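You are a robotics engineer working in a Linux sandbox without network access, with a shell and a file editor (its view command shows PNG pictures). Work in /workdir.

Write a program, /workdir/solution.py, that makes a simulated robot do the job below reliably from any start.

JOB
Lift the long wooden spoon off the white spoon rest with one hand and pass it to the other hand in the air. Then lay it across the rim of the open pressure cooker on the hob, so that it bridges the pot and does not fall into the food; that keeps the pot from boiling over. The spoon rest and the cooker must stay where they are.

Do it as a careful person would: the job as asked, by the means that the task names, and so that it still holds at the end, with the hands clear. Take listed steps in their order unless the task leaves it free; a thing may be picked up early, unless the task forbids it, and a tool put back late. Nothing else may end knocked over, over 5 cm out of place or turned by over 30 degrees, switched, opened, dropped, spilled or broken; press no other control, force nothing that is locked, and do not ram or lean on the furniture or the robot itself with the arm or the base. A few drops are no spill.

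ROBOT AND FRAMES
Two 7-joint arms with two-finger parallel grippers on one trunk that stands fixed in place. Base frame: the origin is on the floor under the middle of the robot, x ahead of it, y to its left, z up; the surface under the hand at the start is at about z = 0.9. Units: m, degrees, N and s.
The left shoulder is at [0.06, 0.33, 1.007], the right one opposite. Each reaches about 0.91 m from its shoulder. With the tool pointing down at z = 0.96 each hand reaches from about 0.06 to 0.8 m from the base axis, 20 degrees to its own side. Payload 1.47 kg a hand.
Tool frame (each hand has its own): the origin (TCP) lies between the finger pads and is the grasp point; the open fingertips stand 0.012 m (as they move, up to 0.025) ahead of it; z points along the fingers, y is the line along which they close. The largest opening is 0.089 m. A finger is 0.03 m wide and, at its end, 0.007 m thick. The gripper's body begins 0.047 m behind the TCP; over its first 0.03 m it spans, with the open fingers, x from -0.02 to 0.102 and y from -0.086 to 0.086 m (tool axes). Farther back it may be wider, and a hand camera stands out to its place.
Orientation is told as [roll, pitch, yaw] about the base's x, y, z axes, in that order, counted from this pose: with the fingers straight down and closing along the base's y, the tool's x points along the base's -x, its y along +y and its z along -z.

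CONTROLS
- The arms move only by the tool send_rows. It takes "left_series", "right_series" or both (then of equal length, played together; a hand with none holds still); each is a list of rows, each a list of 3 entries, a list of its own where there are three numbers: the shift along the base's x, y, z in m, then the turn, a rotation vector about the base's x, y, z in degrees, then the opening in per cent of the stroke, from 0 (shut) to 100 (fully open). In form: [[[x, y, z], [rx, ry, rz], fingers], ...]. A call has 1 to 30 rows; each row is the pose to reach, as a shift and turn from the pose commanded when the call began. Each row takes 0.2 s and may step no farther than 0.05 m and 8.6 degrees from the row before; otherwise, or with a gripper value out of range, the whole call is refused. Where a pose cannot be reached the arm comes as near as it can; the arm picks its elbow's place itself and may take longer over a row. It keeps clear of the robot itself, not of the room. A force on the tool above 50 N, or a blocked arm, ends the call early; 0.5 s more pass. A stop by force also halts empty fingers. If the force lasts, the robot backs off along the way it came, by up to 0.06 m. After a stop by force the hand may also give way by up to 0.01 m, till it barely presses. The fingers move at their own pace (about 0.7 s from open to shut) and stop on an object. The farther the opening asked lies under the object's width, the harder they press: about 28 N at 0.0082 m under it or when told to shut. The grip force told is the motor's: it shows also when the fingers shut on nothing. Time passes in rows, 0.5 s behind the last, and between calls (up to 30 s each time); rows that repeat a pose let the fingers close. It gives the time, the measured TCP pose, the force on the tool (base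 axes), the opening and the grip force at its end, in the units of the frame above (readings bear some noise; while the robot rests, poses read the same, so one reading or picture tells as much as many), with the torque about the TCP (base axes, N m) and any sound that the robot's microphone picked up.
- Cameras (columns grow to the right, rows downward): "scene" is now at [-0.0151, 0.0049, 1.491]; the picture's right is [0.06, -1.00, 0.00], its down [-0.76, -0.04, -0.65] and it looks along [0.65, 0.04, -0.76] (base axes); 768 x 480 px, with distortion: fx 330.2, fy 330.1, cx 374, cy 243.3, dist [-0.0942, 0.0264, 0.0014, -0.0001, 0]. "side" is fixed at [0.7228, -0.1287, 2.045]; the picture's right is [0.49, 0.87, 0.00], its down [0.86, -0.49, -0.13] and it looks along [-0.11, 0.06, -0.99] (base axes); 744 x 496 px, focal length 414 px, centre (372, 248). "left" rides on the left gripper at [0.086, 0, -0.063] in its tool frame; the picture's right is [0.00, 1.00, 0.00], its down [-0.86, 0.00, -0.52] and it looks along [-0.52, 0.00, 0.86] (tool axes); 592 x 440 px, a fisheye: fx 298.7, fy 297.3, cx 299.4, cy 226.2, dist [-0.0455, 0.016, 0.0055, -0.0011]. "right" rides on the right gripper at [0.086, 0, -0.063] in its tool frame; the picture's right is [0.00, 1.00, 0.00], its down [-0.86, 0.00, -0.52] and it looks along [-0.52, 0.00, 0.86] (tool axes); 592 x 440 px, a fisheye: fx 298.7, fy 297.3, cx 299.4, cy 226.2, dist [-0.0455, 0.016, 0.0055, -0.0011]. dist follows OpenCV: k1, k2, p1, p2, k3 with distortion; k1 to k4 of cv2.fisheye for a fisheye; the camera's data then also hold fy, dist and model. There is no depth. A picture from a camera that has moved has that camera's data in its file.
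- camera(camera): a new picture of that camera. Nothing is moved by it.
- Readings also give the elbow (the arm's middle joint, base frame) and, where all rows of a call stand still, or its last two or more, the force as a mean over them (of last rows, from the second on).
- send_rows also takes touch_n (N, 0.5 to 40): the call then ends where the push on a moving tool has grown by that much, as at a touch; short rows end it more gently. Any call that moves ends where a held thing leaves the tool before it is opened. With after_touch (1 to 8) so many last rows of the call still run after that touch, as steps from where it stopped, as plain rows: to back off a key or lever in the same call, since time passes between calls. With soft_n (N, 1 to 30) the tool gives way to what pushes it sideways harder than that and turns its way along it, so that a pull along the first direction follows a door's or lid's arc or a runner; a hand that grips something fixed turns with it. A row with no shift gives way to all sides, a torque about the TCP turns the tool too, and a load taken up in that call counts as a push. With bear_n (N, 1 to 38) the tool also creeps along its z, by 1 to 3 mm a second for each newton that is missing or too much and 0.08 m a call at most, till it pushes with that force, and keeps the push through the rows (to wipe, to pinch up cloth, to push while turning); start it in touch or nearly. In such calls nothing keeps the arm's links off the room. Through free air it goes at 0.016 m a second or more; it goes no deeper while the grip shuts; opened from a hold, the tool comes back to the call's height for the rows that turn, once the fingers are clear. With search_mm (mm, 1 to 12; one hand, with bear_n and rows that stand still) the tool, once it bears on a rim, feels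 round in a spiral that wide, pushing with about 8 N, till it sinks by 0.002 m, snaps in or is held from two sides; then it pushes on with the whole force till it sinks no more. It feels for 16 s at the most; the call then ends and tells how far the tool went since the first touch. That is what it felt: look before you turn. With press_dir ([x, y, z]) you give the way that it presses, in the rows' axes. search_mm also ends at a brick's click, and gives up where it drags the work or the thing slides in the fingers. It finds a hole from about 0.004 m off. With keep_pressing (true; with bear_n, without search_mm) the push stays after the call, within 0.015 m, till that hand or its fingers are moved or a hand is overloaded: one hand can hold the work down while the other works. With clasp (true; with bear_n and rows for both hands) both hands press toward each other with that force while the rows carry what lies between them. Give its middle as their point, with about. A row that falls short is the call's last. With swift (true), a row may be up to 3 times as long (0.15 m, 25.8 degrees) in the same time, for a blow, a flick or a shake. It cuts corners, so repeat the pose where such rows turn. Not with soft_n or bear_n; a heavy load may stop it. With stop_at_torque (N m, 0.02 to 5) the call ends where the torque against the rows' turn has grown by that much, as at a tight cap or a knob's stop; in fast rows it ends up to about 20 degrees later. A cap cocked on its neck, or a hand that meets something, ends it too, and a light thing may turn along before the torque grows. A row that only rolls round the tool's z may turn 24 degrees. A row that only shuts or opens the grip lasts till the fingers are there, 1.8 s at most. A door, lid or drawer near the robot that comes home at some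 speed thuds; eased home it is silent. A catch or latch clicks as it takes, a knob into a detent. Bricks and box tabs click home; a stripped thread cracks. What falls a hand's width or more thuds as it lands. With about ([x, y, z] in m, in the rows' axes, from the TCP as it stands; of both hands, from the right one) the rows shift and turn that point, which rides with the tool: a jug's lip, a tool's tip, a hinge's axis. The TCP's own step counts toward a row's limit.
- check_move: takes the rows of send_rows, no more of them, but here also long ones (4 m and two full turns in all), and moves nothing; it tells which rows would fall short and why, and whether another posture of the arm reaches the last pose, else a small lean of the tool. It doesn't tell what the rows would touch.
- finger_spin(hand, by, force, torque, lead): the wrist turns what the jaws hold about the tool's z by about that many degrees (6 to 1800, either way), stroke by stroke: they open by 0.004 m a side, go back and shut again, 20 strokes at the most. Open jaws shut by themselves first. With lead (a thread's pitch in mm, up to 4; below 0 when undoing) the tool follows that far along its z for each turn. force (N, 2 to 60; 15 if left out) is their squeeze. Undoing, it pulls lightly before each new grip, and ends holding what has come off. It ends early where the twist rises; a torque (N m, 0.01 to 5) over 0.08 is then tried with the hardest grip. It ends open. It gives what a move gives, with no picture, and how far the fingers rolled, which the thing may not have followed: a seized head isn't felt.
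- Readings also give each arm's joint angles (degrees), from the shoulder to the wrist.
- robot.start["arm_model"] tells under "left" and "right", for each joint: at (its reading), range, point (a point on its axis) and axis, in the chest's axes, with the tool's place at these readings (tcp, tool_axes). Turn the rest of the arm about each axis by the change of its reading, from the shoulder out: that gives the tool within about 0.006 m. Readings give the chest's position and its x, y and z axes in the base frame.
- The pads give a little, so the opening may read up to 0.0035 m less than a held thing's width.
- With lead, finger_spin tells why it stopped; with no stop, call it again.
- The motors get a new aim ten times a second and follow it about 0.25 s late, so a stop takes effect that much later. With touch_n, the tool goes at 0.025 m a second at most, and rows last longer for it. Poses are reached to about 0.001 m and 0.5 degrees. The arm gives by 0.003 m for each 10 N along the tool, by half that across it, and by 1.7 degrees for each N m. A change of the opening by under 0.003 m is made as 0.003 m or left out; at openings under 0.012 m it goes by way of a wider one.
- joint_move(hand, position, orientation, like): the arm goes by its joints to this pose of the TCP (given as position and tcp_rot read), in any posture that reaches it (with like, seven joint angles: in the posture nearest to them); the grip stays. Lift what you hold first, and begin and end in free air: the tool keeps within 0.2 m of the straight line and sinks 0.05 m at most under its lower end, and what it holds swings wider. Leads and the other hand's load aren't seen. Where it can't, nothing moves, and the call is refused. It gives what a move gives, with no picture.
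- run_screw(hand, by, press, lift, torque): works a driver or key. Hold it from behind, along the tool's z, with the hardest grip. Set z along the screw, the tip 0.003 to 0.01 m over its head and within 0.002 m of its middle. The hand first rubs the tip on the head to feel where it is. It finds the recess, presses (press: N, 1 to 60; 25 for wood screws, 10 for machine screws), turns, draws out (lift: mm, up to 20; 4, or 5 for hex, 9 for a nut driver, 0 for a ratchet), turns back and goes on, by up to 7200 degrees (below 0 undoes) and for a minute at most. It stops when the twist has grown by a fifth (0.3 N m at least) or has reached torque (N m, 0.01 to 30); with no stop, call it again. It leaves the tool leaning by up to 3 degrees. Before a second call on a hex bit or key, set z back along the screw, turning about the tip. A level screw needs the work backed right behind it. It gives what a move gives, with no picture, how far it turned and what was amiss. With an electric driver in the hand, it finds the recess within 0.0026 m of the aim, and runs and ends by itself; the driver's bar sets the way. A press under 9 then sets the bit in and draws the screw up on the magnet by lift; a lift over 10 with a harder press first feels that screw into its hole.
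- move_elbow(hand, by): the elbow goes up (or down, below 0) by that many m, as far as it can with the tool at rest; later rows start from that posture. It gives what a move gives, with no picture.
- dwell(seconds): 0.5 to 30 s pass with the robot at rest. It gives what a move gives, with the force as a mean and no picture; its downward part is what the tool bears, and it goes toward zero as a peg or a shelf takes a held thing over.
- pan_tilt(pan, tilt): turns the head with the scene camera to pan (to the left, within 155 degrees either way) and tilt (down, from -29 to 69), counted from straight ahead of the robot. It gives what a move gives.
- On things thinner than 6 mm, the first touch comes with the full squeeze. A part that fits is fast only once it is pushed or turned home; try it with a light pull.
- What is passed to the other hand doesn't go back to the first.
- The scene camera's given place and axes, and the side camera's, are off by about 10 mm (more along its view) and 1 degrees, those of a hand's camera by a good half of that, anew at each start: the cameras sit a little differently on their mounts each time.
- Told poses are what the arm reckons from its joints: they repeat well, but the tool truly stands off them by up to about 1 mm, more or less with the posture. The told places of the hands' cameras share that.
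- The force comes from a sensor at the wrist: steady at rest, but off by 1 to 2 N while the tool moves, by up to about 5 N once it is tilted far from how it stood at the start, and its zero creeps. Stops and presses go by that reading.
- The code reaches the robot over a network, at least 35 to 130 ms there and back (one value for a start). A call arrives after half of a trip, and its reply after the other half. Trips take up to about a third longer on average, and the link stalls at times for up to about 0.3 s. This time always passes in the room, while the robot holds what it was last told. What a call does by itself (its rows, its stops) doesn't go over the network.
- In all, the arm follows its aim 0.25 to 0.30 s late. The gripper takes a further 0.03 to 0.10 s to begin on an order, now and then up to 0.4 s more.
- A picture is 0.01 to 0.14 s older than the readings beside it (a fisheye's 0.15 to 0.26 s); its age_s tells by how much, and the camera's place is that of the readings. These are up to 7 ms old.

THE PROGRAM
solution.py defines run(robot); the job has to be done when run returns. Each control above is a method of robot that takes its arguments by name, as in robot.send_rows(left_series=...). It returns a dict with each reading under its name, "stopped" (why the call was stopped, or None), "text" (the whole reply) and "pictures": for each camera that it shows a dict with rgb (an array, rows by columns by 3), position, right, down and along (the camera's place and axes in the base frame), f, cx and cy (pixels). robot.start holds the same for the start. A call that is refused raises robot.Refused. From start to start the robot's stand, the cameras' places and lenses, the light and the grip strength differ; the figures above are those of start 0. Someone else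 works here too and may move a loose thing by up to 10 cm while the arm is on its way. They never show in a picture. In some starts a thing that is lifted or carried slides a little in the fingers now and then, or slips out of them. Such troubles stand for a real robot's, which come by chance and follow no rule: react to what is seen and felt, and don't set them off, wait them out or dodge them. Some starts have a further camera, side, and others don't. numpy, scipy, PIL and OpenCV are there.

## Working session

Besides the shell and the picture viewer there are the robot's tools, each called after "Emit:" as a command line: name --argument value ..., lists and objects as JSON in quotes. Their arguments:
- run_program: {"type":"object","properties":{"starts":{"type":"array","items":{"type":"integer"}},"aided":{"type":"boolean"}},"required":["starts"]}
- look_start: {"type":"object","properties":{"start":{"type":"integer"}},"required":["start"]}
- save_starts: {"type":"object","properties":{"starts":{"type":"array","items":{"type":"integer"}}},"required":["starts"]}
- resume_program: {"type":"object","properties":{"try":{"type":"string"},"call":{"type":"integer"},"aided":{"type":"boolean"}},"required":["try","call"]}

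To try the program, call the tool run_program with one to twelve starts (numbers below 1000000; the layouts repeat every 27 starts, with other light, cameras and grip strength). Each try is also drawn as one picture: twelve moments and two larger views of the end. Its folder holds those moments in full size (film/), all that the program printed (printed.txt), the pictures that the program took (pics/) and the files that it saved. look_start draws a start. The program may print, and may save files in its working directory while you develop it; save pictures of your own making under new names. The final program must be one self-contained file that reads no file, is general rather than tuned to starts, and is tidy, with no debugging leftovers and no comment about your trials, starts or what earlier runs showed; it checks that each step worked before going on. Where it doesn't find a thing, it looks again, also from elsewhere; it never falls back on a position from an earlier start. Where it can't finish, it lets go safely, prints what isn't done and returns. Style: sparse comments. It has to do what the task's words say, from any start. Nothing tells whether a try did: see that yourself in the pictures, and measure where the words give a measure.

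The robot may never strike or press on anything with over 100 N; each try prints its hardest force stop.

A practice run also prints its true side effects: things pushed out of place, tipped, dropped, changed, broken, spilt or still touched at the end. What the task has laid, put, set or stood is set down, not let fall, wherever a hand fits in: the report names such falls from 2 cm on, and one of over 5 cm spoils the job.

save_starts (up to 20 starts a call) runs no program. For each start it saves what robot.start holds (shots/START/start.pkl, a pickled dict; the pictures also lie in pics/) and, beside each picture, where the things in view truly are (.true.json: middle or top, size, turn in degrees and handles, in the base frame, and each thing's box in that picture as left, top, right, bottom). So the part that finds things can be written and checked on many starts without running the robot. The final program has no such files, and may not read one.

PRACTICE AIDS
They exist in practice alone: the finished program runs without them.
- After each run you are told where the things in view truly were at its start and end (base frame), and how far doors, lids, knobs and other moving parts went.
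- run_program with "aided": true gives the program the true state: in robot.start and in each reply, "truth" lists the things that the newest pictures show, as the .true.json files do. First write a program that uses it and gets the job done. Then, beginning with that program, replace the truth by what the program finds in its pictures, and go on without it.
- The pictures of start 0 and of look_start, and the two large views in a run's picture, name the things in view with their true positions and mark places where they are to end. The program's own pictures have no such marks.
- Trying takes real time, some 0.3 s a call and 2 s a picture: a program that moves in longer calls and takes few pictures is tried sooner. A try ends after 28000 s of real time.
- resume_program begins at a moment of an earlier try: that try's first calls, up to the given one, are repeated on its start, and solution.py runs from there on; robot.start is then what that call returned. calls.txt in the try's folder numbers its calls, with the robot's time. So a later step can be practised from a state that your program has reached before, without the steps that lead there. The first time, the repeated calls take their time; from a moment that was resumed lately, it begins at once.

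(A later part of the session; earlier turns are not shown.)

View /workdir/v/final12.png

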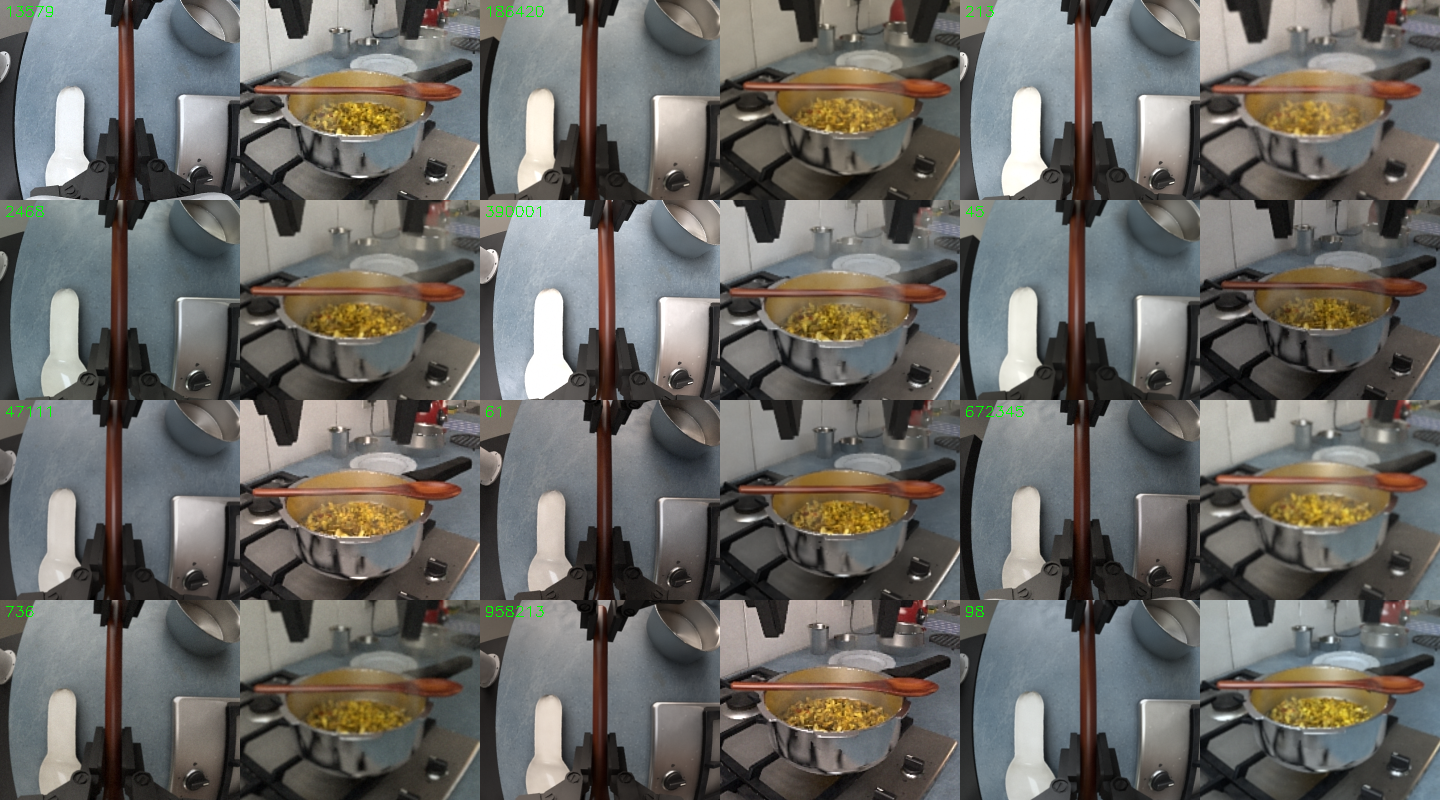

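View /workdir/runs/019_start672345/film.png

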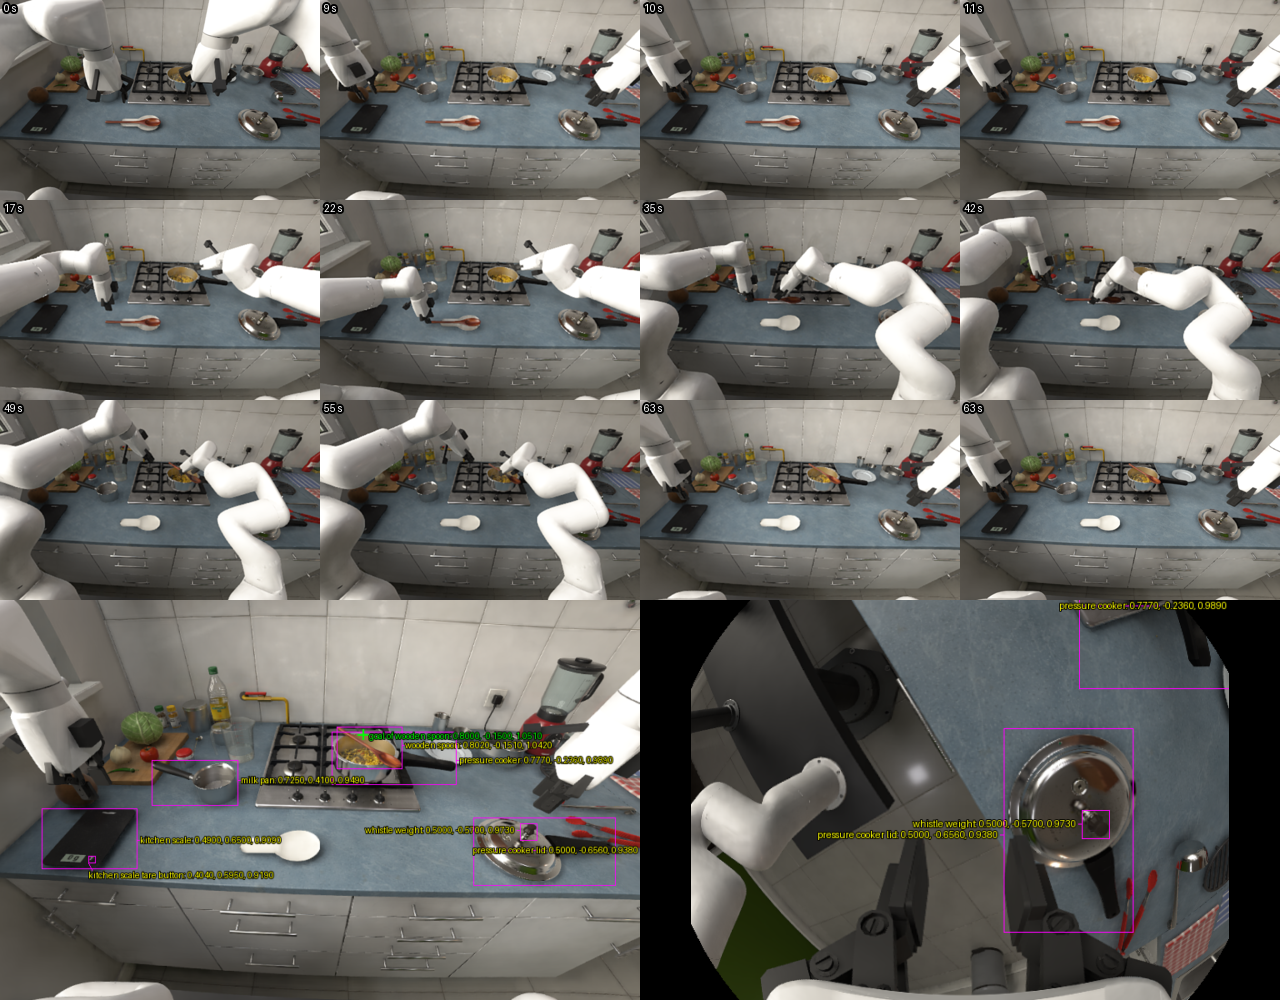

